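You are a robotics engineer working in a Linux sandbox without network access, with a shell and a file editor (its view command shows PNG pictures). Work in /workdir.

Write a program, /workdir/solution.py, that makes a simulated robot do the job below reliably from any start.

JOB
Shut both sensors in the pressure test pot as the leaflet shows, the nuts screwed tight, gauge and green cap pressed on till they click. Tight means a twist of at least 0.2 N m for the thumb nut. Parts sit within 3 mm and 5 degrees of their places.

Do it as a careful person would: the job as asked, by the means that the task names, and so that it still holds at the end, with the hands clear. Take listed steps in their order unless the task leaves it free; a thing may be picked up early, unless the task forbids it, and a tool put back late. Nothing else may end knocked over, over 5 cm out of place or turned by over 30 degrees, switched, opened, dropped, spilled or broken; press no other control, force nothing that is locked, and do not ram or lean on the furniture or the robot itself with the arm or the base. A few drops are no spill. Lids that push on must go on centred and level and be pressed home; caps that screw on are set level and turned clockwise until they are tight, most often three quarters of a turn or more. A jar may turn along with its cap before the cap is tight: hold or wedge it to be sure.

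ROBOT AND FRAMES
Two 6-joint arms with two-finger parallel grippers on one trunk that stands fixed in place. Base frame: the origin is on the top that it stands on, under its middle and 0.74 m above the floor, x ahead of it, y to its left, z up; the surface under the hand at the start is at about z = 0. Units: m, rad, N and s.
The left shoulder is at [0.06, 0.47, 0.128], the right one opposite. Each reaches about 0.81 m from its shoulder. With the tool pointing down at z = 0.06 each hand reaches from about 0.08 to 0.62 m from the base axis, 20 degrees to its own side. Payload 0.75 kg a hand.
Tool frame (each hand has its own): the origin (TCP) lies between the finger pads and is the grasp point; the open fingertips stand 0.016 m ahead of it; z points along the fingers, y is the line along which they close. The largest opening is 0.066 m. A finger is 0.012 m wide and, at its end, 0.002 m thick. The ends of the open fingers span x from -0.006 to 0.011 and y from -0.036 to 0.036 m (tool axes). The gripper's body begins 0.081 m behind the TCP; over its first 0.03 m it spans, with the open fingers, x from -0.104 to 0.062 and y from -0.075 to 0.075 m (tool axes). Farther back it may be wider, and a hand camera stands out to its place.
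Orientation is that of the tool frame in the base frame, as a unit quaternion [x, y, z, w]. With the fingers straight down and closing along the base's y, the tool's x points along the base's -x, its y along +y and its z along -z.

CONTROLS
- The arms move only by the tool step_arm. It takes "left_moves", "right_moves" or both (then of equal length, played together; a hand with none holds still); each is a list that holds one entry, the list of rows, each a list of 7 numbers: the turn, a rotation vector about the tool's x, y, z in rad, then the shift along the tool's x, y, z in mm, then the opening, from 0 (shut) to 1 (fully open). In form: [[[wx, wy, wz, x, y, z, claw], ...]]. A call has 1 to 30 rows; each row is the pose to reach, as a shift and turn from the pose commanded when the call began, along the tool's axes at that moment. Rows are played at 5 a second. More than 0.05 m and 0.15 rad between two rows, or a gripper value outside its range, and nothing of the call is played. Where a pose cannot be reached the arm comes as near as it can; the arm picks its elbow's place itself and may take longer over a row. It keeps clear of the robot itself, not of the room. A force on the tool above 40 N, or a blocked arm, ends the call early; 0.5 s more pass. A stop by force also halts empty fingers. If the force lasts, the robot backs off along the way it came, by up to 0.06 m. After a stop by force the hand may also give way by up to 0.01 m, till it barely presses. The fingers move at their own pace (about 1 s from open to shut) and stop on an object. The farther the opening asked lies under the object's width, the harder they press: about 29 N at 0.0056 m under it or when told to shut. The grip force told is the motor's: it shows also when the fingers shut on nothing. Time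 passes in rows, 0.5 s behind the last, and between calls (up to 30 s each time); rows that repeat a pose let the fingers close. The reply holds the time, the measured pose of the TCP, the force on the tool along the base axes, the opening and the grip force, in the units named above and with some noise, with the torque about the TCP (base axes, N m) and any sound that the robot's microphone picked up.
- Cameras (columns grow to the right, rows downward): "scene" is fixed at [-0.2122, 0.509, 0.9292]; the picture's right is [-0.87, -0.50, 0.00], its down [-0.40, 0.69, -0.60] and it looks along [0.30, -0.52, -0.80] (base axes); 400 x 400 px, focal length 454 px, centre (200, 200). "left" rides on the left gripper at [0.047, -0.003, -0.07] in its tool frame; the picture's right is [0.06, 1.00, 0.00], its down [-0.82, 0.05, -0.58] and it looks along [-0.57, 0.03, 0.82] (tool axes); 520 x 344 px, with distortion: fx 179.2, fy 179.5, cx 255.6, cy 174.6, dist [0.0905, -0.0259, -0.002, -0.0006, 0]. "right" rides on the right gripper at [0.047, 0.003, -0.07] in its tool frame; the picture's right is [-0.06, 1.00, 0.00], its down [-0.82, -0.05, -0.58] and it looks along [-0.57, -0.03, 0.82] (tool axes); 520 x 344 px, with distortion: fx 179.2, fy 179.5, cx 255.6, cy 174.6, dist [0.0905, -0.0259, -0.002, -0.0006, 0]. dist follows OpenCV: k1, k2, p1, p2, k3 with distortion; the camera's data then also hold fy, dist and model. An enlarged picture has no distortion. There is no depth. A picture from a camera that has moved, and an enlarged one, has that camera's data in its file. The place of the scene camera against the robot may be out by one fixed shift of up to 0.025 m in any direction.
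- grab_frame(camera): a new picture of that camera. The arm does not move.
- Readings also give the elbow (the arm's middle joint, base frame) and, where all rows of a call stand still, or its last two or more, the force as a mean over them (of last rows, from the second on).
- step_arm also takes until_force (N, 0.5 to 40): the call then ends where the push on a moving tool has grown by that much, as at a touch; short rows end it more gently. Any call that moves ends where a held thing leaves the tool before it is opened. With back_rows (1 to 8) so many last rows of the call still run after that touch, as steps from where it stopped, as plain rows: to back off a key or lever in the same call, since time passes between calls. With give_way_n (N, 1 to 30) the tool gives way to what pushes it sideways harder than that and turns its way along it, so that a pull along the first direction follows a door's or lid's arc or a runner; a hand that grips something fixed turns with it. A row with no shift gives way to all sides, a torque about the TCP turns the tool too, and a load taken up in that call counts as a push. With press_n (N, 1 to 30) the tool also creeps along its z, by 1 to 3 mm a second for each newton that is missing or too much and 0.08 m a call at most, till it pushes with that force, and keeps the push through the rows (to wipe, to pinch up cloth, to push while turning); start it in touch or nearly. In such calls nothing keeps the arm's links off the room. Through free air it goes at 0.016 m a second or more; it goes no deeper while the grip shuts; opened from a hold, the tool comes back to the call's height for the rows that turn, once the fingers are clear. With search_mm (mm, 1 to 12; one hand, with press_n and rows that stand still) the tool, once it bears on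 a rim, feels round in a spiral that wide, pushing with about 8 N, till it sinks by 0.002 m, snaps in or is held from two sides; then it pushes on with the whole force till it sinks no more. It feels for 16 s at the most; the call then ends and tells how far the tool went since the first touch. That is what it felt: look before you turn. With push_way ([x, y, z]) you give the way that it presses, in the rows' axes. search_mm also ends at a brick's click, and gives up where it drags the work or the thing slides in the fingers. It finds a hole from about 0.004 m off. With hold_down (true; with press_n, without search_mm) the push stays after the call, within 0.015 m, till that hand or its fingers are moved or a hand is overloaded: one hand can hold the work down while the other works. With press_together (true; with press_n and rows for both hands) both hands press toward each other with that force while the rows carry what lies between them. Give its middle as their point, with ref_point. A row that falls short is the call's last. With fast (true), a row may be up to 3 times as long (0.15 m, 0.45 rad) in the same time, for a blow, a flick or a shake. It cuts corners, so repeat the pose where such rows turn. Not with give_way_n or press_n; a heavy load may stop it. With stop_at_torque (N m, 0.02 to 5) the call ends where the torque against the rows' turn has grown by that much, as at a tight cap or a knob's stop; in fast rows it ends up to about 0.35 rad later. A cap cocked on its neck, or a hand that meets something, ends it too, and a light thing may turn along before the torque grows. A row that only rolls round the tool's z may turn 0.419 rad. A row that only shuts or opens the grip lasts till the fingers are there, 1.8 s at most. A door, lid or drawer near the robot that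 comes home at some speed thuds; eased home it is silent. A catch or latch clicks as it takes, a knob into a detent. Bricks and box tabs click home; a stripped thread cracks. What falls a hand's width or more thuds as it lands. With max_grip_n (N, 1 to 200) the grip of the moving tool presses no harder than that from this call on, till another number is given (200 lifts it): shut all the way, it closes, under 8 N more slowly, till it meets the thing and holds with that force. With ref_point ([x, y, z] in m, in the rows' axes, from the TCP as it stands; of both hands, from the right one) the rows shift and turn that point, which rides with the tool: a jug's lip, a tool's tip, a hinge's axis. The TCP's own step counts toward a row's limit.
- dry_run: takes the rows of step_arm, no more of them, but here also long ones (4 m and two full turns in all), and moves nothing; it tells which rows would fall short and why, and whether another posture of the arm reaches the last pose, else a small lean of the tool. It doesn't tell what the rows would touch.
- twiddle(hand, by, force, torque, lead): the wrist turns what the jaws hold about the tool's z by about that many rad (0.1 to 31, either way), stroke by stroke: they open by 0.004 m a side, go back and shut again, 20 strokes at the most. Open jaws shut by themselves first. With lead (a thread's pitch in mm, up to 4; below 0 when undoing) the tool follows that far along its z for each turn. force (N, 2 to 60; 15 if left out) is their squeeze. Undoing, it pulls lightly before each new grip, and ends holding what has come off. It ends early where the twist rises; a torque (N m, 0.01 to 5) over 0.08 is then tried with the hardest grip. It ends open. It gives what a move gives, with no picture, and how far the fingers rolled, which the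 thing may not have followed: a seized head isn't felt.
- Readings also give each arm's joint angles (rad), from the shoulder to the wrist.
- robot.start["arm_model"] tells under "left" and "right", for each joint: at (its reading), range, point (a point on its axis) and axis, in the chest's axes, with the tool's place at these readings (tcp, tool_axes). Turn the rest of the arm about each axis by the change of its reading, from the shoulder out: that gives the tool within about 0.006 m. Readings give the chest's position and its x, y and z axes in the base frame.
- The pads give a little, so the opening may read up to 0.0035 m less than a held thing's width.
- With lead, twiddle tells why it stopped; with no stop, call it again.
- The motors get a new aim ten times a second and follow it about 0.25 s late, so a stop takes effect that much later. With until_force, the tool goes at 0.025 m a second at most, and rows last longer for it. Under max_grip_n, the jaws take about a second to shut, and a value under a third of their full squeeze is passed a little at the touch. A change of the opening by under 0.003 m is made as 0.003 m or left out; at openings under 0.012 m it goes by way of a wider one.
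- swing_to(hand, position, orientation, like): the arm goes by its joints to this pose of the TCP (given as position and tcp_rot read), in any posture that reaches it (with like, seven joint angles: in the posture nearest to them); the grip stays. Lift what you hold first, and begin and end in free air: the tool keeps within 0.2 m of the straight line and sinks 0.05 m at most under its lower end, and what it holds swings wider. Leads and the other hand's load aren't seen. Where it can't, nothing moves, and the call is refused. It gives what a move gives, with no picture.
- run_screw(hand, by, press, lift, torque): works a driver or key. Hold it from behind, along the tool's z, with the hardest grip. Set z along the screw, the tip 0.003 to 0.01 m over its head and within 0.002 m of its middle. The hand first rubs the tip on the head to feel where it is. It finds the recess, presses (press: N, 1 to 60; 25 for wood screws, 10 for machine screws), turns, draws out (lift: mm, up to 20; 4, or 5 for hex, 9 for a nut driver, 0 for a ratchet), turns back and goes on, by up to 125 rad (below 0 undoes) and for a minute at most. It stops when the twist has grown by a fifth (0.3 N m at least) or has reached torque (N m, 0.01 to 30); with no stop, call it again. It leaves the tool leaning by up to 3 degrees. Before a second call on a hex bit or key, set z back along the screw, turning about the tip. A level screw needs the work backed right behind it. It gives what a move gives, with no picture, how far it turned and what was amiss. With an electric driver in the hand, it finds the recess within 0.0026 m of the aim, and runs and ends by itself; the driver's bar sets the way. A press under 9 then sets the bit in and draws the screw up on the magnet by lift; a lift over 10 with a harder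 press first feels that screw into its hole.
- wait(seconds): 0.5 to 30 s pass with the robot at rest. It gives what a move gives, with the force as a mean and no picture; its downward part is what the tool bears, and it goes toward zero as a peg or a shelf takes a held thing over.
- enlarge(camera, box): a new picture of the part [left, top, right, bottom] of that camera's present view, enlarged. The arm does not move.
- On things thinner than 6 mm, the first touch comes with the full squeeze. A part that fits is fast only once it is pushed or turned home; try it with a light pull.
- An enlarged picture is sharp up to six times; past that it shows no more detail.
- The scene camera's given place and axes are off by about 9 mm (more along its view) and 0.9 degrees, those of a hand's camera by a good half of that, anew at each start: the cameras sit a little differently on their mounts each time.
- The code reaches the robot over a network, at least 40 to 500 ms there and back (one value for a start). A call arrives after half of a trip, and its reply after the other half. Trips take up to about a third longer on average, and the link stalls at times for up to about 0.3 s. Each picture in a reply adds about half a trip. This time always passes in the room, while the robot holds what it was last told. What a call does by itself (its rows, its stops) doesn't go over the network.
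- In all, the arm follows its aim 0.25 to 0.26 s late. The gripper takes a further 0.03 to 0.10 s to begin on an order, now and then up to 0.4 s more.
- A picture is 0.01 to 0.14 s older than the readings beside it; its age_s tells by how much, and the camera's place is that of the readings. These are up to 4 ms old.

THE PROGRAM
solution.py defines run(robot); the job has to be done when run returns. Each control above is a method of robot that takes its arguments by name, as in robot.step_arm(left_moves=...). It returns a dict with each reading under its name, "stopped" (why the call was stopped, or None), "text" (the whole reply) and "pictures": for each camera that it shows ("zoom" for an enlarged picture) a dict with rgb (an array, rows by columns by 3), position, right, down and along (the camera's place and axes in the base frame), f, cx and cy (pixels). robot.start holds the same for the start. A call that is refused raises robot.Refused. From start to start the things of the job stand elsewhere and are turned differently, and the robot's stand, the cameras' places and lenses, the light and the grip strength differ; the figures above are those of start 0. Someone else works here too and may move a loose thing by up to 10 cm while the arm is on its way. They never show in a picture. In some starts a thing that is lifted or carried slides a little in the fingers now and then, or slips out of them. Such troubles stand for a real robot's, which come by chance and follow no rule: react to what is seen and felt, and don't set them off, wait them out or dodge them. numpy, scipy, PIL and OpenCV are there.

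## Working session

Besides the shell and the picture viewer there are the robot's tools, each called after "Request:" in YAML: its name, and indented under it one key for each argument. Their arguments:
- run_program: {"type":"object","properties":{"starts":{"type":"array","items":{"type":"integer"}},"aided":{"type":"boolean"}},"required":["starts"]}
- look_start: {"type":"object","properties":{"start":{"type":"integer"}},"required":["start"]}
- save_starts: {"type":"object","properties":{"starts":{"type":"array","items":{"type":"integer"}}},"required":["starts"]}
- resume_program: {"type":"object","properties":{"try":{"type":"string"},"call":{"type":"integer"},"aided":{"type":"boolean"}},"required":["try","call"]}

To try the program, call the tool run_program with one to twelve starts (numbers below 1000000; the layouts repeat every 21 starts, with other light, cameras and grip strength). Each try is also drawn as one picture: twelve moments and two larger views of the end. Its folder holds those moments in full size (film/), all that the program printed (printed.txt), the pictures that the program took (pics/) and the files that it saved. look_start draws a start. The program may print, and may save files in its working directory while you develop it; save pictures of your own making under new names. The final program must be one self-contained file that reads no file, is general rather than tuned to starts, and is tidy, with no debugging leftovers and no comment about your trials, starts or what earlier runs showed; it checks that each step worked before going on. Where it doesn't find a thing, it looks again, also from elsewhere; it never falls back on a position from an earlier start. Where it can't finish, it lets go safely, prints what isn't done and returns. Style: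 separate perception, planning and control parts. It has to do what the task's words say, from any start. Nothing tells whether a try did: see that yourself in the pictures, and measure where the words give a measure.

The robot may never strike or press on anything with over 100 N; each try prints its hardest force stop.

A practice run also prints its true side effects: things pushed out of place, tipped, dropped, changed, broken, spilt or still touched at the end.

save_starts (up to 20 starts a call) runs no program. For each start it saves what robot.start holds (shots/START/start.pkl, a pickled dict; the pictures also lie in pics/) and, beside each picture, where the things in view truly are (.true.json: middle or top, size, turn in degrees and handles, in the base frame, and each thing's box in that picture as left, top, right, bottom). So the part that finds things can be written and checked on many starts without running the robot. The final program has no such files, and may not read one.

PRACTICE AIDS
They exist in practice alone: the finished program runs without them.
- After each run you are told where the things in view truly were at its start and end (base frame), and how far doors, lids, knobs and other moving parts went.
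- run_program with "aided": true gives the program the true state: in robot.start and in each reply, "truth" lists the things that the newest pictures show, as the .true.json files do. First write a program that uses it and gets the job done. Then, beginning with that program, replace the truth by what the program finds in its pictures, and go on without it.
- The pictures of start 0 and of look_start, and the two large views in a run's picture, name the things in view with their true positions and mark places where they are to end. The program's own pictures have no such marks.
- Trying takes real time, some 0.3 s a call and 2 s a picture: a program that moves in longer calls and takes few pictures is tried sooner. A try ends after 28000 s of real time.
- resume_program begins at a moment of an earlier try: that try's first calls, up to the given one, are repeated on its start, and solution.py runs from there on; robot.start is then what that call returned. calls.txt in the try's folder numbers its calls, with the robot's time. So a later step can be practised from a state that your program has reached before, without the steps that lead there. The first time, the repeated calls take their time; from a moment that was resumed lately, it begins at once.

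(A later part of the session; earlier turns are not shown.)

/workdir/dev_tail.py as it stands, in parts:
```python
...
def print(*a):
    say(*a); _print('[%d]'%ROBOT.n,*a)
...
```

Request:
run_program:
  starts: [0,3,5,8,2,6]
  aided: true

```text
start 0: the program ran to its end; ended at 2330 s after 981 calls; force stops 0; side effects: none; picture: runs/066_start0/film.png
truly, at the start (base frame, m): test pot base middle [0.195, -0.022, 0.065], turned -90.0 degrees; lower seal middle [0.031, 0.144, 0.012], turned -80.0 degrees; sensor cradle middle [-0.01, 0.258, 0.01], turned -88.0 degrees; finished sensor middle [0.041, -0.19, 0.038], turned -68.0 degrees; finished sensor middle [0.072, -0.177, 0.038], turned -68.0 degrees; clear barrel middle [0.189, 0.306, 0.045], turned -89.0 degrees; upper seal middle [0.254, 0.171, 0.004], turned -85.0 degrees; pot lid middle [0.273, -0.213, 0.018], turned -80.0 degrees; thumb nut middle [0.216, -0.366, 0.008], turned -96.0 degrees; thumb nut middle [0.164, -0.373, 0.008], turned -81.0 degrees; thumb nut middle [0.292, -0.349, 0.008], turned -85.0 degrees; pressure gauge middle [0.085, -0.254, 0.027], turned -68.0 degrees; safety goggles middle [0.6, 0.54, 0.037], turned -76.0 degrees; sensor holder middle [0.068, -0.212, 0.008], turned -68.0 degrees; leaflet middle [0.499, -0.048, 0.133], turned -98.0 degrees
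truly, at the end (base frame, m): test pot base middle [0.196, -0.024, 0.065], turned -90.0 degrees; lower seal middle [0.211, -0.023, 0.017], turned -82.0 degrees; sensor cradle middle [0.211, -0.024, 0.036], turned -91.0 degrees; clear barrel middle [0.211, -0.023, 0.065], turned -87.0 degrees; pot lid middle [0.211, -0.023, 0.125], turned -90.0 degrees; thumb nut middle [0.18, -0.077, 0.128], turned 165.0 degrees; pressure gauge middle [0.309, 0.039, 0.017], turned -140.0 degrees; seal rest middle [0.031, 0.145, 0.005], turned -81.0 degrees; leaflet middle [0.499, -0.048, 0.133], turned -98.0 degrees; sensor holder middle [0.069, -0.212, 0.008], turned -68.0 degrees
[33] INJECTED base [98. 18.]
[38] Trouble: the lower seal is not seen over the pot
[98] INJECTED holder [-50.  27.]
[103] Trouble: the sensor 1 is not where it was
[199] Trouble: the sensor 2 is not to be found
[756] INJECTED base [ -1. -76.]
[761] Trouble: the gauge is not seen over the pot
[790] Trouble: the base is not to be found
[819] Trouble: the base is not to be found
[848] Trouble: the base is not to be found
[877] Trouble: the base is not to be found
[906] Trouble: the base is not to be found
[935] Trouble: the base is not to be found
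[964] Trouble: the base is not to be found
[964] Giving up: Trouble('all tries with the gauge have failed')
[981] Not done: 2 steps from press on the gauge

start 3: the program ran to its end; ended at 1863 s after 910 calls; force stops 0; side effects: none; picture: runs/066_start3/film.png
truly, at the start (base frame, m): test pot base middle [0.186, -0.009, 0.065], turned -88.0 degrees; lower seal middle [0.055, 0.149, 0.012], turned -97.0 degrees; sensor cradle middle [0.045, 0.322, 0.01], turned -110.0 degrees; finished sensor middle [0.049, -0.171, 0.038], turned -103.0 degrees; finished sensor middle [0.083, -0.179, 0.038], turned -103.0 degrees; clear barrel middle [0.221, 0.368, 0.045], turned -116.0 degrees; upper seal middle [0.286, 0.189, 0.004], turned -112.0 degrees; pot lid middle [0.209, -0.203, 0.018], turned -80.0 degrees; thumb nut middle [0.135, -0.343, 0.008], turned -100.0 degrees; thumb nut middle [0.186, -0.368, 0.008], turned -99.0 degrees; thumb nut middle [0.288, -0.345, 0.008], turned -81.0 degrees; pressure gauge middle [0.049, -0.249, 0.027], turned -103.0 degrees; safety goggles middle [0.6, 0.54, 0.037], turned -76.0 degrees; sensor holder middle [0.059, -0.204, 0.008], turned -103.0 degrees; leaflet middle [0.531, -0.084, 0.133], turned -83.0 degrees
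truly, at the end (base frame, m): test pot base middle [0.196, -0.004, 0.065], turned -87.0 degrees; lower seal middle [0.212, -0.002, 0.017], turned -103.0 degrees; sensor cradle middle [0.211, -0.003, 0.036], turned 93.0 degrees; finished sensor middle [0.201, -0.004, 0.067], turned 93.0 degrees; finished sensor middle [0.221, -0.003, 0.067], turned -87.0 degrees; clear barrel middle [0.212, -0.003, 0.065], turned -142.0 degrees; upper seal middle [0.211, -0.003, 0.109], turned -137.0 degrees; pot lid middle [0.212, -0.003, 0.125], turned -87.0 degrees; thumb nut middle [0.183, -0.058, 0.128], turned 177.0 degrees; thumb nut middle [0.177, 0.049, 0.128], turned 151.0 degrees; thumb nut middle [0.273, 0.001, 0.128], turned 39.0 degrees; pressure gauge middle [0.212, -0.003, 0.153], turned -115.0 degrees; inlet cap middle [0.12, -0.008, 0.031], turned 10.0 degrees; safety goggles middle [0.6, 0.54, 0.037], turned -76.0 degrees; sensor holder middle [0.059, -0.203, 0.008], turned -103.0 degrees; leaflet middle [0.531, -0.084, 0.133], turned -83.0 degrees
[53] INJECTED base [ 65. -13.]
[58] Trouble: the lower seal is not seen over the pot
[145] INJECTED holder [ 6. 87.]
[149] Trouble: the sensor 1 is not where it was
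[212] Trouble: the sensor 2 is not to be found
[381] INJECTED base [73. -7.]
[386] Trouble: the lid is not seen over the pot
[431] STOPPED stopped in row 7 (right hand): the held thing left the tool; the commanded pose is now the measured one
[433] Trouble: something has slipped from the right hand
[910] The pot is shut.

start 5: the program ran to its end; ended at 1762 s after 830 calls; force stops 1, the hardest at 40 N; side effects: none; picture: runs/066_start5/film.png
truly, at the start (base frame, m): test pot base middle [0.235, -0.002, 0.065], turned -103.0 degrees; lower seal middle [0.047, 0.129, 0.012], turned -74.0 degrees; sensor cradle middle [0.009, 0.274, 0.01], turned -74.0 degrees; finished sensor middle [0.012, -0.171, 0.038], turned -106.0 degrees; finished sensor middle [0.045, -0.18, 0.038], turned -106.0 degrees; clear barrel middle [0.18, 0.338, 0.045], turned -111.0 degrees; upper seal middle [0.204, 0.187, 0.004], turned -107.0 degrees; pot lid middle [0.227, -0.201, 0.018], turned -87.0 degrees; thumb nut middle [0.127, -0.361, 0.008], turned -87.0 degrees; thumb nut middle [0.339, -0.336, 0.008], turned -120.0 degrees; thumb nut middle [0.182, -0.36, 0.008], turned -123.0 degrees; pressure gauge middle [0.008, -0.248, 0.027], turned -106.0 degrees; inlet cap middle [0.107, -0.324, 0.007], turned -92.0 degrees; leaflet middle [0.479, 0.118, 0.133], turned -88.0 degrees; box of wood screws middle [0.64, -0.55, 0.026], turned -98.0 degrees; seal rest middle [0.047, 0.129, 0.005], turned -74.0 degrees
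truly, at the end (base frame, m): test pot base middle [0.241, -0.004, 0.065], turned -104.0 degrees; lower seal middle [0.255, -0.007, 0.017], turned -85.0 degrees; sensor cradle middle [0.255, -0.008, 0.036], turned -104.0 degrees; finished sensor middle [0.265, -0.01, 0.067], turned -104.0 degrees; finished sensor middle [0.245, -0.005, 0.067], turned -105.0 degrees; clear barrel middle [0.255, -0.007, 0.065], turned -113.0 degrees; upper seal middle [0.255, -0.008, 0.109], turned -135.0 degrees; pot lid middle [0.256, -0.007, 0.125], turned -104.0 degrees; thumb nut middle [0.316, -0.023, 0.128], turned 108.0 degrees; thumb nut middle [0.212, -0.052, 0.128], turned -142.0 degrees; thumb nut middle [0.239, 0.052, 0.128], turned 96.0 degrees; pressure gauge middle [0.256, -0.007, 0.153], turned -118.0 degrees; inlet cap middle [0.168, 0.015, 0.031], turned -28.0 degrees; leaflet middle [0.479, 0.118, 0.133], turned -88.0 degrees; seal rest middle [0.042, 0.131, 0.005], turned -78.0 degrees; box of wood screws middle [0.64, -0.55, 0.026], turned -98.0 degrees
[33] INJECTED base [-36.  48.]
[38] Trouble: the lower seal is not seen over the pot
[76] Trouble: the cradle is not where it was
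[125] INJECTED holder [ 69. -29.]
[130] Trouble: the sensor 1 is not where it was
[264] INJECTED base [38. 60.]
[269] Trouble: the barrel is not seen over the pot
[277] STOPPED stopped in row 9 (right hand): the force on the tool passed its limit at 40 N (the readings are from after the
[279] Trouble: the right arm was stopped on its way
[830] The pot is shut.

start 8: the program ran to its end; ended at 1139 s after 554 calls; force stops 0; side effects: none; picture: runs/066_start8/film.png
truly, at the start (base frame, m): test pot base middle [0.173, 0.003, 0.065], turned 104.0 degrees; lower seal middle [0.266, -0.205, 0.012], turned 79.0 degrees; sensor cradle middle [0.246, -0.338, 0.01], turned 102.0 degrees; finished sensor middle [0.295, 0.179, 0.038], turned 75.0 degrees; finished sensor middle [0.262, 0.188, 0.038], turned 75.0 degrees; clear barrel middle [0.11, -0.324, 0.045], turned 128.0 degrees; upper seal middle [0.075, -0.161, 0.004], turned 91.0 degrees; pot lid middle [0.004, 0.19, 0.018], turned 93.0 degrees; thumb nut middle [0.188, 0.235, 0.008], turned 127.0 degrees; thumb nut middle [-0.08, 0.313, 0.008], turned 113.0 degrees; pressure gauge middle [0.298, 0.257, 0.027], turned 75.0 degrees; inlet cap middle [0.27, 0.325, 0.007], turned 96.0 degrees; sensor holder middle [0.286, 0.212, 0.008], turned 75.0 degrees; seal rest middle [0.266, -0.205, 0.005], turned 79.0 degrees
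truly, at the end (base frame, m): test pot base middle [0.199, 0.012, 0.065], turned 124.0 degrees; lower seal middle [0.187, 0.003, 0.017], turned 112.0 degrees; sensor cradle middle [0.186, 0.003, 0.036], turned 125.0 degrees; finished sensor middle [0.194, 0.009, 0.067], turned 125.0 degrees; finished sensor middle [0.178, -0.003, 0.067], turned 125.0 degrees; clear barrel middle [0.187, 0.004, 0.065], turned 67.0 degrees; upper seal middle [0.187, 0.004, 0.109], turned 112.0 degrees; pot lid middle [0.14, -0.111, 0.023], turned 23.0 degrees; thumb nut middle [0.188, 0.235, 0.008], turned 127.0 degrees; thumb nut middle [0.152, 0.303, 0.008], turned 70.0 degrees; thumb nut middle [-0.08, 0.313, 0.008], turned 113.0 degrees; pressure gauge middle [0.298, 0.257, 0.027], turned 74.0 degrees; inlet cap middle [0.27, 0.325, 0.007], turned 96.0 degrees; seal rest middle [0.267, -0.204, 0.005], turned 79.0 degrees; leaflet middle [-0.211, -0.092, 0.133], turned 84.0 degrees; sensor holder middle [0.286, 0.212, 0.008], turned 74.0 degrees
[54] INJECTED base [58. 10.]
[59] Trouble: the lower seal is not seen over the pot
[122] INJECTED holder [74. 20.]
[127] Trouble: the sensor 1 is not where it was
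[153] Trouble: the left hand meets something
[224] Trouble: the sensor 2 is not in
[332] INJECTED base [-1. 96.]
[337] Trouble: the lid is not seen over the pot
[368] Trouble: the base is not to be found
[398] Trouble: the base is not to be found
[428] Trouble: the base is not to be found
[459] Trouble: the base is not to be found
[486] Trouble: the base is not to be found
[514] Trouble: the base is not to be found
[542] Trouble: the base is not to be found
[542] Giving up: Trouble('all tries with the lid have failed')
[551] Trouble: the lid is not in the hand
[552] Trouble: the left hand cannot reach
[554] Not done: 15 steps from put in the lid

start 2: the program ran to its end; ended at 1223 s after 553 calls; force stops 0; side effects: none; picture: runs/066_start2/film.png
truly, at the start (base frame, m): test pot base middle [0.206, -0.005, 0.065], turned -88.0 degrees; lower seal middle [0.047, 0.154, 0.012], turned -71.0 degrees; sensor cradle middle [0.031, 0.311, 0.01], turned -103.0 degrees; finished sensor middle [0.013, -0.14, 0.038], turned -87.0 degrees; finished sensor middle [0.047, -0.138, 0.038], turned -87.0 degrees; clear barrel middle [0.187, 0.32, 0.045], turned -79.0 degrees; upper seal middle [0.242, 0.171, 0.004], turned -82.0 degrees; pot lid middle [0.194, -0.211, 0.018], turned -78.0 degrees; thumb nut middle [0.027, -0.307, 0.008], turned -69.0 degrees; thumb nut middle [0.114, -0.355, 0.008], turned -100.0 degrees; thumb nut middle [0.339, -0.315, 0.008], turned -113.0 degrees; pressure gauge middle [0.035, -0.215, 0.027], turned -87.0 degrees; inlet cap middle [0.106, -0.318, 0.007], turned -88.0 degrees; safety goggles middle [0.6, 0.54, 0.037], turned -76.0 degrees; leaflet middle [0.524, -0.048, 0.133], turned -100.0 degrees
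truly, at the end (base frame, m): test pot base middle [0.213, 0.009, 0.065], turned -83.0 degrees; lower seal middle [0.228, 0.011, 0.017], turned -79.0 degrees; sensor cradle middle [0.228, 0.01, 0.036], turned -83.0 degrees; finished sensor middle [0.238, 0.011, 0.067], turned -82.0 degrees; finished sensor middle [0.218, 0.009, 0.067], turned -83.0 degrees; clear barrel middle [0.228, 0.011, 0.065], turned -90.0 degrees; pot lid middle [0.228, 0.012, 0.126], turned -83.0 degrees; thumb nut middle [0.278, -0.104, 0.008], turned 112.0 degrees; thumb nut middle [0.114, -0.355, 0.008], turned -100.0 degrees; thumb nut middle [0.339, -0.315, 0.008], turned -113.0 degrees; pressure gauge middle [0.035, -0.215, 0.027], turned -87.0 degrees; inlet cap middle [0.106, -0.318, 0.007], turned -88.0 degrees; seal rest middle [0.047, 0.153, 0.005], turned -72.0 degrees; leaflet middle [0.524, -0.048, 0.133], turned -100.0 degrees
[33] INJECTED base [49. 47.]
[38] Trouble: the lower seal is not seen over the pot
[100] INJECTED holder [ 42. -49.]
[105] Trouble: the sensor 1 is not where it was
[297] INJECTED base [48. 47.]
[302] Trouble: the nut 1 is not seen over the pot
[331] Trouble: the base is not to be found
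[360] Trouble: the base is not to be found
[404] Trouble: the nut 1 is not seen over the pot
[436] Trouble: the base is not to be found
[469] Trouble: the base is not to be found
[502] Trouble: the base is not to be found
[536] Trouble: the base is not to be found
[536] Giving up: Trouble('all tries with the nut 1 have failed')
[553] Not done: 14 steps from put on nut 1

start 6: the program ran to its end; ended at 2056 s after 988 calls; force stops 0; side effects: none; picture: runs/066_start6/film.png
truly, at the start (base frame, m): test pot base middle [0.181, 0.017, 0.065], turned -93.0 degrees; lower seal middle [0.073, 0.171, 0.012], turned -93.0 degrees; sensor cradle middle [0.089, 0.307, 0.01], turned -122.0 degrees; finished sensor middle [0.042, -0.177, 0.038], turned -120.0 degrees; finished sensor middle [0.071, -0.194, 0.038], turned -120.0 degrees; clear barrel middle [0.225, 0.33, 0.045], turned -112.0 degrees; upper seal middle [0.229, 0.184, 0.004], turned -78.0 degrees; pot lid middle [0.224, -0.211, 0.018], turned -103.0 degrees; thumb nut middle [0.155, -0.332, 0.008], turned -101.0 degrees; thumb nut middle [0.232, -0.369, 0.008], turned -85.0 degrees; thumb nut middle [0.296, -0.346, 0.008], turned -126.0 degrees; pressure gauge middle [0.019, -0.251, 0.027], turned -120.0 degrees; inlet cap middle [0.175, -0.381, 0.007], turned -74.0 degrees; leaflet middle [0.534, 0.027, 0.133], turned -98.0 degrees; seal rest middle [0.073, 0.171, 0.005], turned -93.0 degrees; sensor holder middle [0.041, -0.211, 0.008], turned -120.0 degrees
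truly, at the end (base frame, m): test pot base middle [0.199, 0.018, 0.065], turned -91.0 degrees; lower seal middle [0.213, 0.018, 0.017], turned -89.0 degrees; sensor cradle middle [0.214, 0.017, 0.036], turned 89.0 degrees; finished sensor middle [0.204, 0.018, 0.067], turned -91.0 degrees; finished sensor middle [0.224, 0.018, 0.067], turned -91.0 degrees; clear barrel middle [0.214, 0.018, 0.065], turned -118.0 degrees; upper seal middle [0.214, 0.018, 0.109], turned -69.0 degrees; pot lid middle [0.214, 0.018, 0.125], turned 149.0 degrees; thumb nut middle [0.182, -0.035, 0.128], turned -171.0 degrees; thumb nut middle [0.184, 0.072, 0.128], turned -146.0 degrees; thumb nut middle [0.276, 0.016, 0.128], turned 129.0 degrees; pressure gauge middle [0.214, 0.018, 0.153], turned -115.0 degrees; inlet cap middle [0.123, 0.02, 0.031], turned 43.0 degrees; leaflet middle [0.534, 0.027, 0.133], turned -98.0 degrees; seal rest middle [0.073, 0.171, 0.005], turned -93.0 degrees; sensor holder middle [0.041, -0.212, 0.008], turned -120.0 degrees
[52] INJECTED base [ 63. -17.]
[52] Trouble: the left hand cannot reach
[56] Trouble: the left hand cannot reach
[59] Trouble: the left hand cannot reach
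[146] INJECTED holder [-19. -47.]
[151] Trouble: the sensor 1 is not where it was
[305] INJECTED base [40. 47.]
[313] Trouble: the lid is not seen over the pot
[343] Trouble: the base is not to be found
[371] Trouble: the base is not to be found
[399] Trouble: the base is not to be found
[427] Trouble: the base is not to be found
[455] Trouble: the base is not to be found
[482] Trouble: the base is not to be found
[897] Trouble: the gauge is not where it was
[988] The pot is shut.
```

```bash
cd /workdir && cat src/*.py > solution.py && python3 -c "import solution" && (python3 -m pyflakes solution.py 2>&1 | head); awk 'length>120' solution.py | wc -l; wc -l solution.py; grep -n "open(\|pickle\|truth\|imwrite\|print(" solution.py; mkdir -p old/src_067 && cp src/*.py old/src_067/ && cp solution.py old/sol_067.py
```

```text
python3.13: No module named pyflakes
0
2632 solution.py
1015:    'base': Footprint('grey', 14, (-1, 72), 5, marks=('brass', [INLET + 20 * UP])),
1016:    'lid': Footprint('blue', 13, (16, 71), 5, marks=('hole', [rod + 13.2 * UP for rod in RODS])),
1017:    'barrel': Footprint('glass', 45, (38, 54), 26),
1018:    'upper seal': Footprint('red', 6, (45.5, 54), 4),
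1019:    'lower seal': Footprint('black', 12, (45.5, 52.5), 4),
1020:    'cradle': Footprint('yellow', 14, (74, 42), 6, yaws=18),
1021:    'gauge': Footprint('white', 48, (-1, 21), 3, slant=42),
1022:    'sensor': Footprint('black', 27, (62, 12), 6, yaws=18, slant=35),
1023:    'nut': Footprint('yellow', 10, (4, 12), 6, slant=42),
1024:    'cap': Footprint('green', 9, (-1, 6), 6, slant=42),
2075:                print('Trouble:', trouble)
2094:                print('Trouble:', trouble)
2603:            print('Trouble:', trouble)
2622:                print('Trouble:', trouble)
2630:        print('Giving up:', trouble)
2632:    print('Not done: ' + ', '.join(step[0] for step in job.steps) if job.steps else 'The pot is shut.')
```

Request:
run_program:
  starts: [92,93,94,95,96,97,98,99,100,101,102,103]

```text
start 92: the program ran to its end; ended at 1325 s after 732 calls; force stops 0; side effects: none; picture: runs/067_start92/film.png
truly, at the start (base frame, m): test pot base middle [0.173, 0.003, 0.065], turned 104.0 degrees; lower seal middle [0.266, -0.205, 0.012], turned 79.0 degrees; sensor cradle middle [0.246, -0.338, 0.01], turned 102.0 degrees; finished sensor middle [0.295, 0.179, 0.038], turned 75.0 degrees; finished sensor middle [0.262, 0.188, 0.038], turned 75.0 degrees; clear barrel middle [0.11, -0.324, 0.045], turned 128.0 degrees; upper seal middle [0.075, -0.161, 0.004], turned 91.0 degrees; pot lid middle [0.004, 0.19, 0.018], turned 93.0 degrees; thumb nut middle [0.188, 0.235, 0.008], turned 127.0 degrees; thumb nut middle [0.152, 0.303, 0.008], turned 70.0 degrees; pressure gauge middle [0.298, 0.257, 0.027], turned 75.0 degrees; inlet cap middle [0.27, 0.325, 0.007], turned 96.0 degrees; seal rest middle [0.266, -0.205, 0.005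], turned 79.0 degrees; sensor holder middle [0.286, 0.212, 0.008], turned 75.0 degrees
truly, at the end (base frame, m): test pot base middle [0.17, 0.005, 0.065], turned 100.0 degrees; lower seal middle [0.155, 0.002, 0.017], turned 85.0 degrees; sensor cradle middle [0.155, 0.003, 0.036], turned 100.0 degrees; finished sensor middle [0.165, 0.005, 0.067], turned 100.0 degrees; finished sensor middle [0.144, 0.002, 0.067], turned 100.0 degrees; clear barrel middle [0.155, 0.003, 0.065], turned 42.0 degrees; pot lid middle [0.155, 0.003, 0.125], turned 100.0 degrees; thumb nut middle [0.195, -0.045, 0.128], turned 51.0 degrees; thumb nut middle [0.094, -0.008, 0.128], turned -8.0 degrees; thumb nut middle [0.177, 0.061, 0.128], turned 65.0 degrees; pressure gauge middle [0.155, 0.003, 0.153], turned 77.0 degrees; inlet cap middle [0.245, 0.018, 0.031], turned 76.0 degrees; seal rest middle [0.266, -0.205, 0.005], turned 79.0 degrees; sensor holder middle [0.286, 0.212, 0.008], turned 75.0 degrees
The pot is shut.

start 93: the program ran to its end; ended at 1302 s after 678 calls; force stops 0; side effects: none; picture: runs/067_start93/film.png
truly, at the start (base frame, m): test pot base middle [0.198, -0.059, 0.065], turned -95.0 degrees; lower seal middle [0.06, 0.139, 0.012], turned -68.0 degrees; sensor cradle middle [0.079, 0.275, 0.01], turned -88.0 degrees; finished sensor middle [0.018, -0.166, 0.038], turned -110.0 degrees; finished sensor middle [0.05, -0.178, 0.038], turned -110.0 degrees; clear barrel middle [0.186, 0.294, 0.045], turned -91.0 degrees; upper seal middle [0.233, 0.101, 0.004], turned -96.0 degrees; pot lid middle [0.222, -0.266, 0.018], turned -83.0 degrees; thumb nut middle [0.197, -0.418, 0.008], turned -78.0 degrees; thumb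 nut middle [0.2, -0.375, 0.008], turned -90.0 degrees; thumb nut middle [0.374, -0.371, 0.008], turned -64.0 degrees; pressure gauge middle [0.007, -0.243, 0.027], turned -110.0 degrees; inlet cap middle [0.07, -0.319, 0.007], turned -76.0 degrees; safety goggles middle [0.6, 0.49, 0.037], turned -76.0 degrees
truly, at the end (base frame, m): test pot base middle [0.193, -0.064, 0.065], turned -94.0 degrees; lower seal middle [0.208, -0.065, 0.017], turned -87.0 degrees; sensor cradle middle [0.208, -0.066, 0.036], turned -94.0 degrees; finished sensor middle [0.198, -0.065, 0.067], turned -95.0 degrees; finished sensor middle [0.218, -0.066, 0.067], turned -94.0 degrees; clear barrel middle [0.208, -0.065, 0.065], turned -99.0 degrees; pot lid middle [0.208, -0.065, 0.125], turned -94.0 degrees; thumb nut middle [0.173, -0.117, 0.128], turned -121.0 degrees; thumb nut middle [0.181, -0.01, 0.128], turned -166.0 degrees; thumb nut middle [0.27, -0.07, 0.128], turned 157.0 degrees; pressure gauge middle [0.208, -0.065, 0.153], turned -110.0 degrees; inlet cap middle [0.117, -0.059, 0.031], turned 20.0 degrees; safety goggles middle [0.6, 0.49, 0.037], turned -76.0 degrees
Trouble: the cap is not where it was
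The pot is shut.

start 94: the program ran to its end; ended at 1246 s after 674 calls; force stops 0; side effects: none; picture: runs/067_start94/film.png
truly, at the start (base frame, m): test pot base middle [0.204, 0.024, 0.065], turned -95.0 degrees; lower seal middle [0.032, 0.192, 0.012], turned -68.0 degrees; sensor cradle middle [0.002, 0.319, 0.01], turned -123.0 degrees; finished sensor middle [0.0, -0.141, 0.038], turned -92.0 degrees; finished sensor middle [0.034, -0.142, 0.038], turned -92.0 degrees; clear barrel middle [0.287, 0.325, 0.045], turned -86.0 degrees; upper seal middle [0.228, 0.187, 0.004], turned -80.0 degrees; pot lid middle [0.251, -0.199, 0.018], turned -97.0 degrees; thumb nut middle [0.215, -0.376, 0.008], turned -90.0 degrees; thumb nut middle [0.126, -0.34, 0.008], turned -81.0 degrees; thumb nut middle [0.377, -0.214, 0.008], turned -120.0 degrees; pressure gauge middle [0.014, -0.217, 0.027], turned -92.0 degrees; inlet cap middle [0.108, -0.253, 0.007], turned -70.0 degrees; safety goggles middle [0.6, 0.54, 0.037], turned -76.0 degrees; box of wood screws middle [0.64, -0.55, 0.026], turned -98.0 degrees
truly, at the end (base frame, m): test pot base middle [0.204, 0.025, 0.065], turned -95.0 degrees; lower seal middle [0.219, 0.024, 0.017], turned -74.0 degrees; sensor cradle middle [0.219, 0.023, 0.036], turned -95.0 degrees; finished sensor middle [0.209, 0.024, 0.067], turned -95.0 degrees; finished sensor middle [0.229, 0.022, 0.067], turned -95.0 degrees; clear barrel middle [0.219, 0.023, 0.065], turned -90.0 degrees; pot lid middle [0.219, 0.024, 0.125], turned -95.0 degrees; thumb nut middle [0.281, 0.018, 0.128], turned 109.0 degrees; thumb nut middle [0.193, 0.08, 0.128], turned 123.0 degrees; thumb nut middle [0.184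, -0.027, 0.128], turned 140.0 degrees; pressure gauge middle [0.219, 0.024, 0.153], turned -72.0 degrees; inlet cap middle [0.128, 0.032, 0.031], turned -74.0 degrees; safety goggles middle [0.6, 0.54, 0.037], turned -76.0 degrees; box of wood screws middle [0.64, -0.55, 0.026], turned -98.0 degrees
The pot is shut.

start 95: the program ran to its end; ended at 1645 s after 723 calls; force stops 0; side effects: none; picture: runs/067_start95/film.png
truly, at the start (base frame, m): test pot base middle [0.167, -0.001, 0.065], turned -94.0 degrees; lower seal middle [0.065, 0.175, 0.012], turned -86.0 degrees; sensor cradle middle [0.08, 0.334, 0.01], turned -79.0 degrees; finished sensor middle [0.091, -0.149, 0.038], turned -119.0 degrees; finished sensor middle [0.12, -0.165, 0.038], turned -119.0 degrees; clear barrel middle [0.213, 0.304, 0.045], turned -93.0 degrees; upper seal middle [0.246, 0.172, 0.004], turned -84.0 degrees; pot lid middle [0.296, -0.209, 0.018], turned -91.0 degrees; thumb nut middle [0.126, -0.303, 0.008], turned -126.0 degrees; thumb nut middle [0.186, -0.352, 0.008], turned -84.0 degrees; thumb nut middle [0.127, -0.369, 0.008], turned -88.0 degrees; pressure gauge middle [0.069, -0.224, 0.027], turned -119.0 degrees; inlet cap middle [0.012, -0.308, 0.007], turned -97.0 degrees; safety goggles middle [0.6, 0.54, 0.037], turned -76.0 degrees; sensor holder middle [0.091, -0.183, 0.008], turned -119.0 degrees; leaflet middle [0.516, -0.046, 0.133], turned -93.0 degrees
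truly, at the end (base frame, m): test pot base middle [0.195, -0.003, 0.065], turned -93.0 degrees; lower seal middle [0.21, -0.004, 0.017], turned -58.0 degrees; sensor cradle middle [0.21, -0.004, 0.036], turned 86.0 degrees; finished sensor middle [0.2, -0.003, 0.067], turned -94.0 degrees; finished sensor middle [0.22, -0.004, 0.067], turned -94.0 degrees; clear barrel middle [0.211, -0.004, 0.065], turned -117.0 degrees; pot lid middle [0.211, -0.004, 0.125], turned -94.0 degrees; thumb nut middle [0.272, -0.007, 0.128], turned -146.0 degrees; thumb nut middle [0.176, -0.055, 0.128], turned -117.0 degrees; thumb nut middle [0.182, 0.052, 0.128], turned 45.0 degrees; pressure gauge middle [0.211, -0.004, 0.153], turned -113.0 degrees; inlet cap middle [0.119, 0.002, 0.031], turned -82.0 degrees; safety goggles middle [0.6, 0.54, 0.037], turned -76.0 degrees; sensor holder middle [0.091, -0.183, 0.008], turned -119.0 degrees; leaflet middle [0.516, -0.046, 0.133], turned -93.0 degrees
The pot is shut.

start 96: the program ran to its end; ended at 1496 s after 738 calls; force stops 0; side effects: none; picture: runs/067_start96/film.png
truly, at the start (base frame, m): test pot base middle [0.169, -0.006, 0.065], turned 84.0 degrees; lower seal middle [0.27, -0.204, 0.012], turned 95.0 degrees; sensor cradle middle [0.23, -0.368, 0.01], turned 98.0 degrees; finished sensor middle [0.284, 0.172, 0.038], turned 101.0 degrees; finished sensor middle [0.251, 0.165, 0.038], turned 101.0 degrees; clear barrel middle [0.089, -0.306, 0.045], turned 68.0 degrees; upper seal middle [0.063, -0.183, 0.004], turned 100.0 degrees; pot lid middle [0.099, 0.208, 0.018], turned 103.0 degrees; thumb nut middle [0.129, 0.369, 0.008], turned 74.0 degrees; thumb nut middle [0.082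, 0.338, 0.008], turned 100.0 degrees; thumb nut middle [-0.029, 0.258, 0.008], turned 109.0 degrees; pressure gauge middle [0.252, 0.243, 0.027], turned 101.0 degrees; inlet cap middle [0.246, 0.345, 0.007], turned 80.0 degrees; sensor holder middle [0.261, 0.198, 0.008], turned 101.0 degrees; seal rest middle [0.27, -0.204, 0.005], turned 95.0 degrees
truly, at the end (base frame, m): test pot base middle [0.169, -0.006, 0.065], turned 83.0 degrees; lower seal middle [0.154, -0.004, 0.017], turned 106.0 degrees; sensor cradle middle [0.154, -0.004, 0.036], turned -97.0 degrees; finished sensor middle [0.163, -0.005, 0.067], turned 83.0 degrees; finished sensor middle [0.144, -0.003, 0.067], turned 83.0 degrees; clear barrel middle [0.154, -0.004, 0.065], turned 112.0 degrees; pot lid middle [0.154, -0.004, 0.125], turned 83.0 degrees; thumb nut middle [0.191, 0.045, 0.128], turned 151.0 degrees; thumb nut middle [0.178, -0.061, 0.128], turned -177.0 degrees; thumb nut middle [0.092, 0.003, 0.128], turned -39.0 degrees; pressure gauge middle [0.154, -0.004, 0.153], turned 105.0 degrees; inlet cap middle [0.244, -0.015, 0.031], turned 81.0 degrees; seal rest middle [0.27, -0.204, 0.005], turned 96.0 degrees; sensor holder middle [0.261, 0.199, 0.008], turned 102.0 degrees
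The pot is shut.

start 97: the program ran to its end; ended at 1453 s after 709 calls; force stops 0; side effects: none; picture: runs/067_start97/film.png
truly, at the start (base frame, m): test pot base middle [0.177, -0.053, 0.065], turned -82.0 degrees; lower seal middle [0.037, 0.129, 0.012], turned -89.0 degrees; sensor cradle middle [0.078, 0.309, 0.01], turned -88.0 degrees; finished sensor middle [0.025, -0.229, 0.038], turned -100.0 degrees; finished sensor middle [0.058, -0.235, 0.038], turned -100.0 degrees; clear barrel middle [0.191, 0.32, 0.045], turned -78.0 degrees; upper seal middle [0.244, 0.117, 0.004], turned -81.0 degrees; pot lid middle [0.288, -0.243, 0.018], turned -79.0 degrees; thumb nut middle [0.128, -0.305, 0.008], turned -111.0 degrees; thumb nut middle [0.311, -0.384, 0.008], turned -74.0 degrees; thumb nut middle [0.168, -0.396, 0.008], turned -81.0 degrees; pressure gauge middle [0.028, -0.307, 0.027], turned -100.0 degrees; inlet cap middle [0.168, -0.348, 0.007], turned -61.0 degrees; leaflet middle [0.517, -0.157, 0.133], turned -95.0 degrees; seal rest middle [0.037, 0.129, 0.005], turned -89.0 degrees; sensor holder middle [0.036, -0.261, 0.008], turned -100.0 degrees
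truly, at the end (base frame, m): test pot base middle [0.176, -0.056, 0.065], turned -83.0 degrees; lower seal middle [0.19, -0.054, 0.017], turned -99.0 degrees; sensor cradle middle [0.19, -0.054, 0.036], turned -83.0 degrees; finished sensor middle [0.18, -0.055, 0.067], turned -83.0 degrees; finished sensor middle [0.201, -0.052, 0.067], turned -83.0 degrees; clear barrel middle [0.191, -0.054, 0.065], turned -87.0 degrees; upper seal middle [0.191, -0.054, 0.109], turned -101.0 degrees; pot lid middle [0.19, -0.054, 0.125], turned -83.0 degrees; thumb nut middle [0.153, -0.005, 0.128], turned 153.0 degrees; thumb nut middle [0.252, -0.046, 0.128], turned 163.0 degrees; thumb nut middle [0.167, -0.111, 0.128], turned -103.0 degrees; pressure gauge middle [0.19, -0.054, 0.153], turned -51.0 degrees; inlet cap middle [0.101, -0.066, 0.031], turned 105.0 degrees; leaflet middle [0.517, -0.157, 0.133], turned -95.0 degrees; seal rest middle [0.037, 0.13, 0.005], turned -90.0 degrees; sensor holder middle [0.036, -0.261, 0.008], turned -100.0 degrees
Trouble: something has slipped from the right hand
The pot is shut.

start 98: the program ran to its end; ended at 1486 s after 720 calls; force stops 0; side effects: none; picture: runs/067_start98/film.png
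truly, at the start (base frame, m): test pot base middle [0.203, -0.002, 0.065], turned -94.0 degrees; lower seal middle [0.014, 0.133, 0.012], turned -94.0 degrees; sensor cradle middle [0.05, 0.26, 0.01], turned -110.0 degrees; finished sensor middle [0.056, -0.186, 0.038], turned -88.0 degrees; finished sensor middle [0.09, -0.185, 0.038], turned -88.0 degrees; clear barrel middle [0.289, 0.316, 0.045], turned -78.0 degrees; upper seal middle [0.196, 0.167, 0.004], turned -111.0 degrees; pot lid middle [0.282, -0.214, 0.018], turned -87.0 degrees; thumb nut middle [0.171, -0.239, 0.008], turned -59.0 degrees; thumb nut middle [0.109, -0.335, 0.008], turned -115.0 degrees; thumb nut middle [0.24, -0.377, 0.008], turned -111.0 degrees; pressure gauge middle [0.076, -0.262, 0.027], turned -88.0 degrees; inlet cap middle [0.193, -0.38, 0.007], turned -101.0 degrees; safety goggles middle [0.6, 0.54, 0.037], turned -76.0 degrees; sensor holder middle [0.074, -0.216, 0.008], turned -88.0 degrees; leaflet middle [0.509, 0.118, 0.133], turned -100.0 degrees
truly, at the end (base frame, m): test pot base middle [0.202, -0.005, 0.065], turned -98.0 degrees; lower seal middle [0.216, -0.007, 0.017], turned -62.0 degrees; sensor cradle middle [0.216, -0.007, 0.036], turned -98.0 degrees; finished sensor middle [0.207, -0.006, 0.067], turned -98.0 degrees; finished sensor middle [0.227, -0.009, 0.067], turned -98.0 degrees; clear barrel middle [0.217, -0.007, 0.065], turned -120.0 degrees; pot lid middle [0.217, -0.007, 0.125], turned -98.0 degrees; thumb nut middle [0.278, -0.016, 0.128], turned -175.0 degrees; thumb nut middle [0.178, -0.056, 0.128], turned 163.0 degrees; thumb nut middle [0.193, 0.05, 0.128], turned 100.0 degrees; pressure gauge middle [0.217, -0.007, 0.153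], turned -39.0 degrees; inlet cap middle [0.126, 0.005, 0.031], turned -8.0 degrees; safety goggles middle [0.6, 0.54, 0.037], turned -76.0 degrees; sensor holder middle [0.074, -0.216, 0.008], turned -88.0 degrees; leaflet middle [0.509, 0.118, 0.133], turned -100.0 degrees
The pot is shut.

start 99: the program ran to its end; ended at 1524 s after 730 calls; force stops 0; side effects: none; picture: runs/067_start99/film.png
truly, at the start (base frame, m): test pot base middle [0.161, 0.018, 0.065], turned -93.0 degrees; lower seal middle [0.058, 0.204, 0.012], turned -81.0 degrees; sensor cradle middle [0.043, 0.329, 0.01], turned -68.0 degrees; finished sensor middle [0.077, -0.162, 0.038], turned -58.0 degrees; finished sensor middle [0.106, -0.145, 0.038], turned -58.0 degrees; clear barrel middle [0.213, 0.346, 0.045], turned -81.0 degrees; upper seal middle [0.252, 0.181, 0.004], turned -104.0 degrees; pot lid middle [0.296, -0.19, 0.018], turned -92.0 degrees; thumb nut middle [0.024, -0.308, 0.008], turned -82.0 degrees; thumb nut middle [0.124, -0.322, 0.008], turned -60.0 degrees; thumb nut middle [0.237, -0.362, 0.008], turned -60.0 degrees; pressure gauge middle [0.131, -0.218, 0.027], turned -58.0 degrees; inlet cap middle [0.068, -0.322, 0.007], turned -92.0 degrees; safety goggles middle [0.6, 0.54, 0.037], turned -76.0 degrees; sensor holder middle [0.107, -0.179, 0.008], turned -58.0 degrees; leaflet middle [0.523, -0.014, 0.133], turned -101.0 degrees
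truly, at the end (base frame, m): test pot base middle [0.185, 0.017, 0.065], turned -91.0 degrees; lower seal middle [0.2, 0.016, 0.017], turned -85.0 degrees; sensor cradle middle [0.2, 0.016, 0.036], turned -91.0 degrees; finished sensor middle [0.19, 0.017, 0.067], turned -91.0 degrees; finished sensor middle [0.21, 0.015, 0.067], turned -91.0 degrees; clear barrel middle [0.201, 0.017, 0.065], turned -83.0 degrees; pot lid middle [0.201, 0.017, 0.125], turned -91.0 degrees; thumb nut middle [0.262, 0.015, 0.128], turned -65.0 degrees; thumb nut middle [0.169, -0.037, 0.128], turned -163.0 degrees; thumb nut middle [0.17, 0.07, 0.128], turned -142.0 degrees; pressure gauge middle [0.201, 0.017, 0.153], turned -56.0 degrees; inlet cap middle [0.109, 0.018, 0.031], turned -24.0 degrees; safety goggles middle [0.6, 0.54, 0.037], turned -76.0 degrees; sensor holder middle [0.107, -0.179, 0.008], turned -58.0 degrees; leaflet middle [0.523, -0.014, 0.133], turned -101.0 degrees
The pot is shut.

start 100: the program ran to its end; ended at 1383 s after 742 calls; force stops 0; side effects: none; picture: runs/067_start100/film.png
truly, at the start (base frame, m): test pot base middle [0.156, 0.019, 0.065], turned 94.0 degrees; lower seal middle [0.218, -0.182, 0.012], turned 98.0 degrees; sensor cradle middle [0.192, -0.338, 0.01], turned 102.0 degrees; finished sensor middle [0.278, 0.19, 0.038], turned 92.0 degrees; finished sensor middle [0.244, 0.189, 0.038], turned 92.0 degrees; clear barrel middle [0.054, -0.309, 0.045], turned 91.0 degrees; upper seal middle [0.047, -0.161, 0.004], turned 65.0 degrees; pot lid middle [0.069, 0.21, 0.018], turned 93.0 degrees; thumb nut middle [0.161, 0.33, 0.008], turned 118.0 degrees; thumb nut middle [0.103, 0.327, 0.008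], turned 102.0 degrees; thumb nut middle [0.013, 0.327, 0.008], turned 89.0 degrees; pressure gauge middle [0.258, 0.266, 0.027], turned 92.0 degrees; inlet cap middle [0.332, 0.324, 0.007], turned 109.0 degrees; sensor holder middle [0.26, 0.22, 0.008], turned 92.0 degrees; seal rest middle [0.218, -0.182, 0.005], turned 98.0 degrees
truly, at the end (base frame, m): test pot base middle [0.155, 0.024, 0.065], turned 91.0 degrees; lower seal middle [0.14, 0.024, 0.017], turned 104.0 degrees; sensor cradle middle [0.14, 0.024, 0.036], turned 91.0 degrees; finished sensor middle [0.15, 0.024, 0.067], turned 91.0 degrees; finished sensor middle [0.13, 0.023, 0.067], turned 91.0 degrees; clear barrel middle [0.14, 0.024, 0.065], turned 134.0 degrees; pot lid middle [0.14, 0.024, 0.125], turned 91.0 degrees; thumb nut middle [0.078, 0.022, 0.128], turned 21.0 degrees; thumb nut middle [0.172, -0.029, 0.128], turned -105.0 degrees; thumb nut middle [0.17, 0.078, 0.128], turned 40.0 degrees; pressure gauge middle [0.14, 0.024, 0.153], turned 92.0 degrees; inlet cap middle [0.231, 0.026, 0.031], turned 68.0 degrees; sensor holder middle [0.26, 0.22, 0.008], turned 92.0 degrees; seal rest middle [0.217, -0.182, 0.005], turned 97.0 degrees
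Trouble: the cradle is not where it was
The pot is shut.

start 101: the program ran to its end; ended at 1527 s after 769 calls; force stops 0; side effects: none; picture: runs/067_start101/film.png
truly, at the start (base frame, m): test pot base middle [0.181, -0.02, 0.065], turned -92.0 degrees; lower seal middle [0.062, 0.2, 0.012], turned -79.0 degrees; sensor cradle middle [0.058, 0.323, 0.01], turned -113.0 degrees; finished sensor middle [0.023, -0.186, 0.038], turned -105.0 degrees; finished sensor middle [0.056, -0.194, 0.038], turned -105.0 degrees; clear barrel middle [0.222, 0.334, 0.045], turned -86.0 degrees; upper seal middle [0.257, 0.147, 0.004], turned -69.0 degrees; pot lid middle [0.194, -0.206, 0.018], turned -99.0 degrees; thumb nut middle [0.115, -0.358, 0.008], turned -72.0 degrees; thumb nut middle [0.31, -0.275, 0.008], turned -94.0 degrees; thumb nut middle [0.294, -0.352, 0.008], turned -114.0 degrees; pressure gauge middle [0.02, -0.264, 0.027], turned -105.0 degrees; leaflet middle [0.508, -0.006, 0.133], turned -70.0 degrees; seal rest middle [0.062, 0.2, 0.005], turned -79.0 degrees; sensor holder middle [0.032, -0.219, 0.008], turned -105.0 degrees; box of wood screws middle [0.64, -0.55, 0.026], turned -98.0 degrees
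truly, at the end (base frame, m): test pot base middle [0.195, -0.02, 0.065], turned -87.0 degrees; lower seal middle [0.21, -0.019, 0.017], turned -79.0 degrees; sensor cradle middle [0.21, -0.02, 0.036], turned 93.0 degrees; finished sensor middle [0.201, -0.021, 0.067], turned -87.0 degrees; finished sensor middle [0.22, -0.02, 0.067], turned -87.0 degrees; clear barrel middle [0.211, -0.019, 0.065], turned -88.0 degrees; upper seal middle [0.21, -0.019, 0.109], turned -83.0 degrees; pot lid middle [0.211, -0.019, 0.125], turned -88.0 degrees; thumb nut middle [0.272, -0.016, 0.128], turned 69.0 degrees; thumb nut middle [0.182, -0.075, 0.128], turned -92.0 degrees; thumb nut middle [0.177, 0.033, 0.128], turned -174.0 degrees; pressure gauge middle [0.211, -0.019, 0.153], turned -95.0 degrees; inlet cap middle [0.119, -0.024, 0.031], turned -3.0 degrees; leaflet middle [0.508, -0.006, 0.133], turned -70.0 degrees; seal rest middle [0.062, 0.2, 0.005], turned -78.0 degrees; sensor holder middle [0.032, -0.219, 0.008], turned -105.0 degrees
Trouble: something has slipped from the right hand
The pot is shut.

start 102: the program ran to its end; ended at 1667 s after 751 calls; force stops 0; side effects: none; picture: runs/067_start102/film.png
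truly, at the start (base frame, m): test pot base middle [0.155, 0.007, 0.065], turned 91.0 degrees; lower seal middle [0.249, -0.177, 0.012], turned 67.0 degrees; sensor cradle middle [0.194, -0.364, 0.01], turned 80.0 degrees; finished sensor middle [0.305, 0.186, 0.038], turned 109.0 degrees; finished sensor middle [0.273, 0.175, 0.038], turned 109.0 degrees; clear barrel middle [0.084, -0.316, 0.045], turned 98.0 degrees; upper seal middle [0.095, -0.166, 0.004], turned 71.0 degrees; pot lid middle [0.017, 0.202, 0.018], turned 80.0 degrees; thumb nut middle [0.163, 0.225, 0.008], turned 90.0 degrees; thumb nut middle [0.094, 0.348, 0.008], turned 129.0 degrees; thumb nut middle [0.01, 0.339, 0.008], turned 76.0 degrees; pressure gauge middle [0.264, 0.252, 0.027], turned 109.0 degrees; inlet cap middle [0.199, 0.258, 0.007], turned 95.0 degrees; sensor holder middle [0.279, 0.208, 0.008], turned 109.0 degrees; seal rest middle [0.249, -0.177, 0.005], turned 67.0 degrees
truly, at the end (base frame, m): test pot base middle [0.154, 0.011, 0.065], turned 90.0 degrees; lower seal middle [0.139, 0.01, 0.017], turned 65.0 degrees; sensor cradle middle [0.139, 0.011, 0.036], turned -90.0 degrees; finished sensor middle [0.149, 0.012, 0.067], turned 90.0 degrees; finished sensor middle [0.129, 0.011, 0.067], turned 90.0 degrees; clear barrel middle [0.14, 0.011, 0.065], turned -180.0 degrees; pot lid middle [0.14, 0.011, 0.125], turned 89.0 degrees; thumb nut middle [0.171, 0.064, 0.128], turned 56.0 degrees; thumb nut middle [0.077, 0.011, 0.128], turned 151.0 degrees; thumb nut middle [0.17, -0.043, 0.128], turned -122.0 degrees; pressure gauge middle [0.14, 0.011, 0.153], turned 112.0 degrees; inlet cap middle [0.23, 0.01, 0.031], turned 77.0 degrees; sensor holder middle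 [0.279, 0.209, 0.008], turned 109.0 degrees; seal rest middle [0.248, -0.174, 0.005], turned 69.0 degrees
The pot is shut.

start 103: the program ran to its end; ended at 1605 s after 832 calls; force stops 0; side effects: none; picture: runs/067_start103/film.png
truly, at the start (base frame, m): test pot base middle [0.224, 0.0, 0.065], turned -85.0 degrees; lower seal middle [0.056, 0.197, 0.012], turned -101.0 degrees; sensor cradle middle [0.05, 0.331, 0.01], turned -91.0 degrees; finished sensor middle [0.041, -0.132, 0.038], turned -87.0 degrees; finished sensor middle [0.075, -0.13, 0.038], turned -87.0 degrees; clear barrel middle [0.205, 0.319, 0.045], turned -98.0 degrees; upper seal middle [0.231, 0.167, 0.004], turned -103.0 degrees; pot lid middle [0.206, -0.206, 0.018], turned -99.0 degrees; thumb nut middle [0.193, -0.366, 0.008], turned -99.0 degrees; thumb nut middle [0.336, -0.336, 0.008], turned -90.0 degrees; pressure gauge middle [0.062, -0.207, 0.027], turned -87.0 degrees; inlet cap middle [0.001, -0.274, 0.007], turned -64.0 degrees; safety goggles middle [0.6, 0.54, 0.037], turned -76.0 degrees; box of wood screws middle [0.64, -0.55, 0.026], turned -98.0 degrees
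truly, at the end (base frame, m): test pot base middle [0.224, -0.005, 0.065], turned -88.0 degrees; lower seal middle [0.239, -0.004, 0.017], turned -88.0 degrees; sensor cradle middle [0.239, -0.005, 0.036], turned -88.0 degrees; finished sensor middle [0.228, -0.006, 0.067], turned -88.0 degrees; finished sensor middle [0.249, -0.004, 0.067], turned -89.0 degrees; clear barrel middle [0.239, -0.005, 0.065], turned -117.0 degrees; pot lid middle [0.24, -0.004, 0.125], turned -89.0 degrees; thumb nut middle [0.206, 0.048, 0.128], turned 143.0 degrees; thumb nut middle [0.209, -0.059, 0.128], turned -140.0 degrees; thumb nut middle [0.301, -0.003, 0.128], turned 142.0 degrees; pressure gauge middle [0.24, -0.004, 0.153], turned -94.0 degrees; inlet cap middle [0.148, -0.007, 0.031], turned -47.0 degrees; safety goggles middle [0.6, 0.54, 0.037], turned -76.0 degrees; box of wood screws middle [0.64, -0.55, 0.026], turned -98.0 degrees
Trouble: something has slipped from the left hand
Trouble: something has slipped from the left hand
The pot is shut.
```

```bash
cd /workdir && ls runs/067_start97 runs/067_start97/film; cat slides.py | head -30; for s in 97 101 103; do grep -n -i "left the tool\|stopped" runs/067_start$s/calls.txt | grep -iv "torque" | cut -c1-160 | head -4; done; python3 - <<'EOF'
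import cv2,numpy as np
ims=[]
for s in range(92,104):
    im=cv2.imread('/workdir/runs/067_start%d/film.png'%s)
    import glob
    f=sorted(glob.glob('/workdir/runs/067_start%d/film/*scene*'%s) or glob.glob('/workdir/runs/067_start%d/film/*'%s))[-1]
    im=cv2.imread(f); im=cv2.resize(im[40:320,70:350],(390,390),interpolation=cv2.INTER_CUBIC)
    cv2.putText(im,str(s),(4,18),0,0.6,(0,255,255),2); ims.append(im)
print(f)
cv2.imwrite('/workdir/v/a.png',np.vstack([np.hstack(ims[i:i+4]) for i in range(0,12,4)]))
EOF
```

```text
runs/067_start97:
calls.txt
film
film.png
pics
printed.txt
solution.py

runs/067_start97/film:
00_0s.png
01_46s.png
02_97s.png
03_143s.png
04_239s.png
05_332s.png
06_513s.png
07_703s.png
08_875s.png
09_1021s.png
10_1259s.png
11_1453s.png
# slides in the fingers seen between the pick and the first inspection
import sys,re,glob
for f in sorted(sum([glob.glob('runs/%s*/log.txt'%a) for a in sys.argv[1:]],[])):
    out=[]; first=False
    for l in open(f):
        if 'held: width' in l:
            v=[float(x) for x in re.search(r'plan \[(.*)\]',l).group(1).split()]; first=True
            if max(map(abs,v[:2]))>2.5: out.append((l.split()[0],'lift',v))
        elif 'inspect' in l and first:
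            first=False; v=[float(x) for x in re.search(r'change \[(.*)\]',l).group(1).split()]
            if max(map(abs,v[:2]))>2 or max(map(abs,v[3:]))>2.5: out.append((l.split()[0],l.split()[2],v))
    print(f[5:-8],out)
/workdir/runs/067_start103/film/11_1605s.png
```

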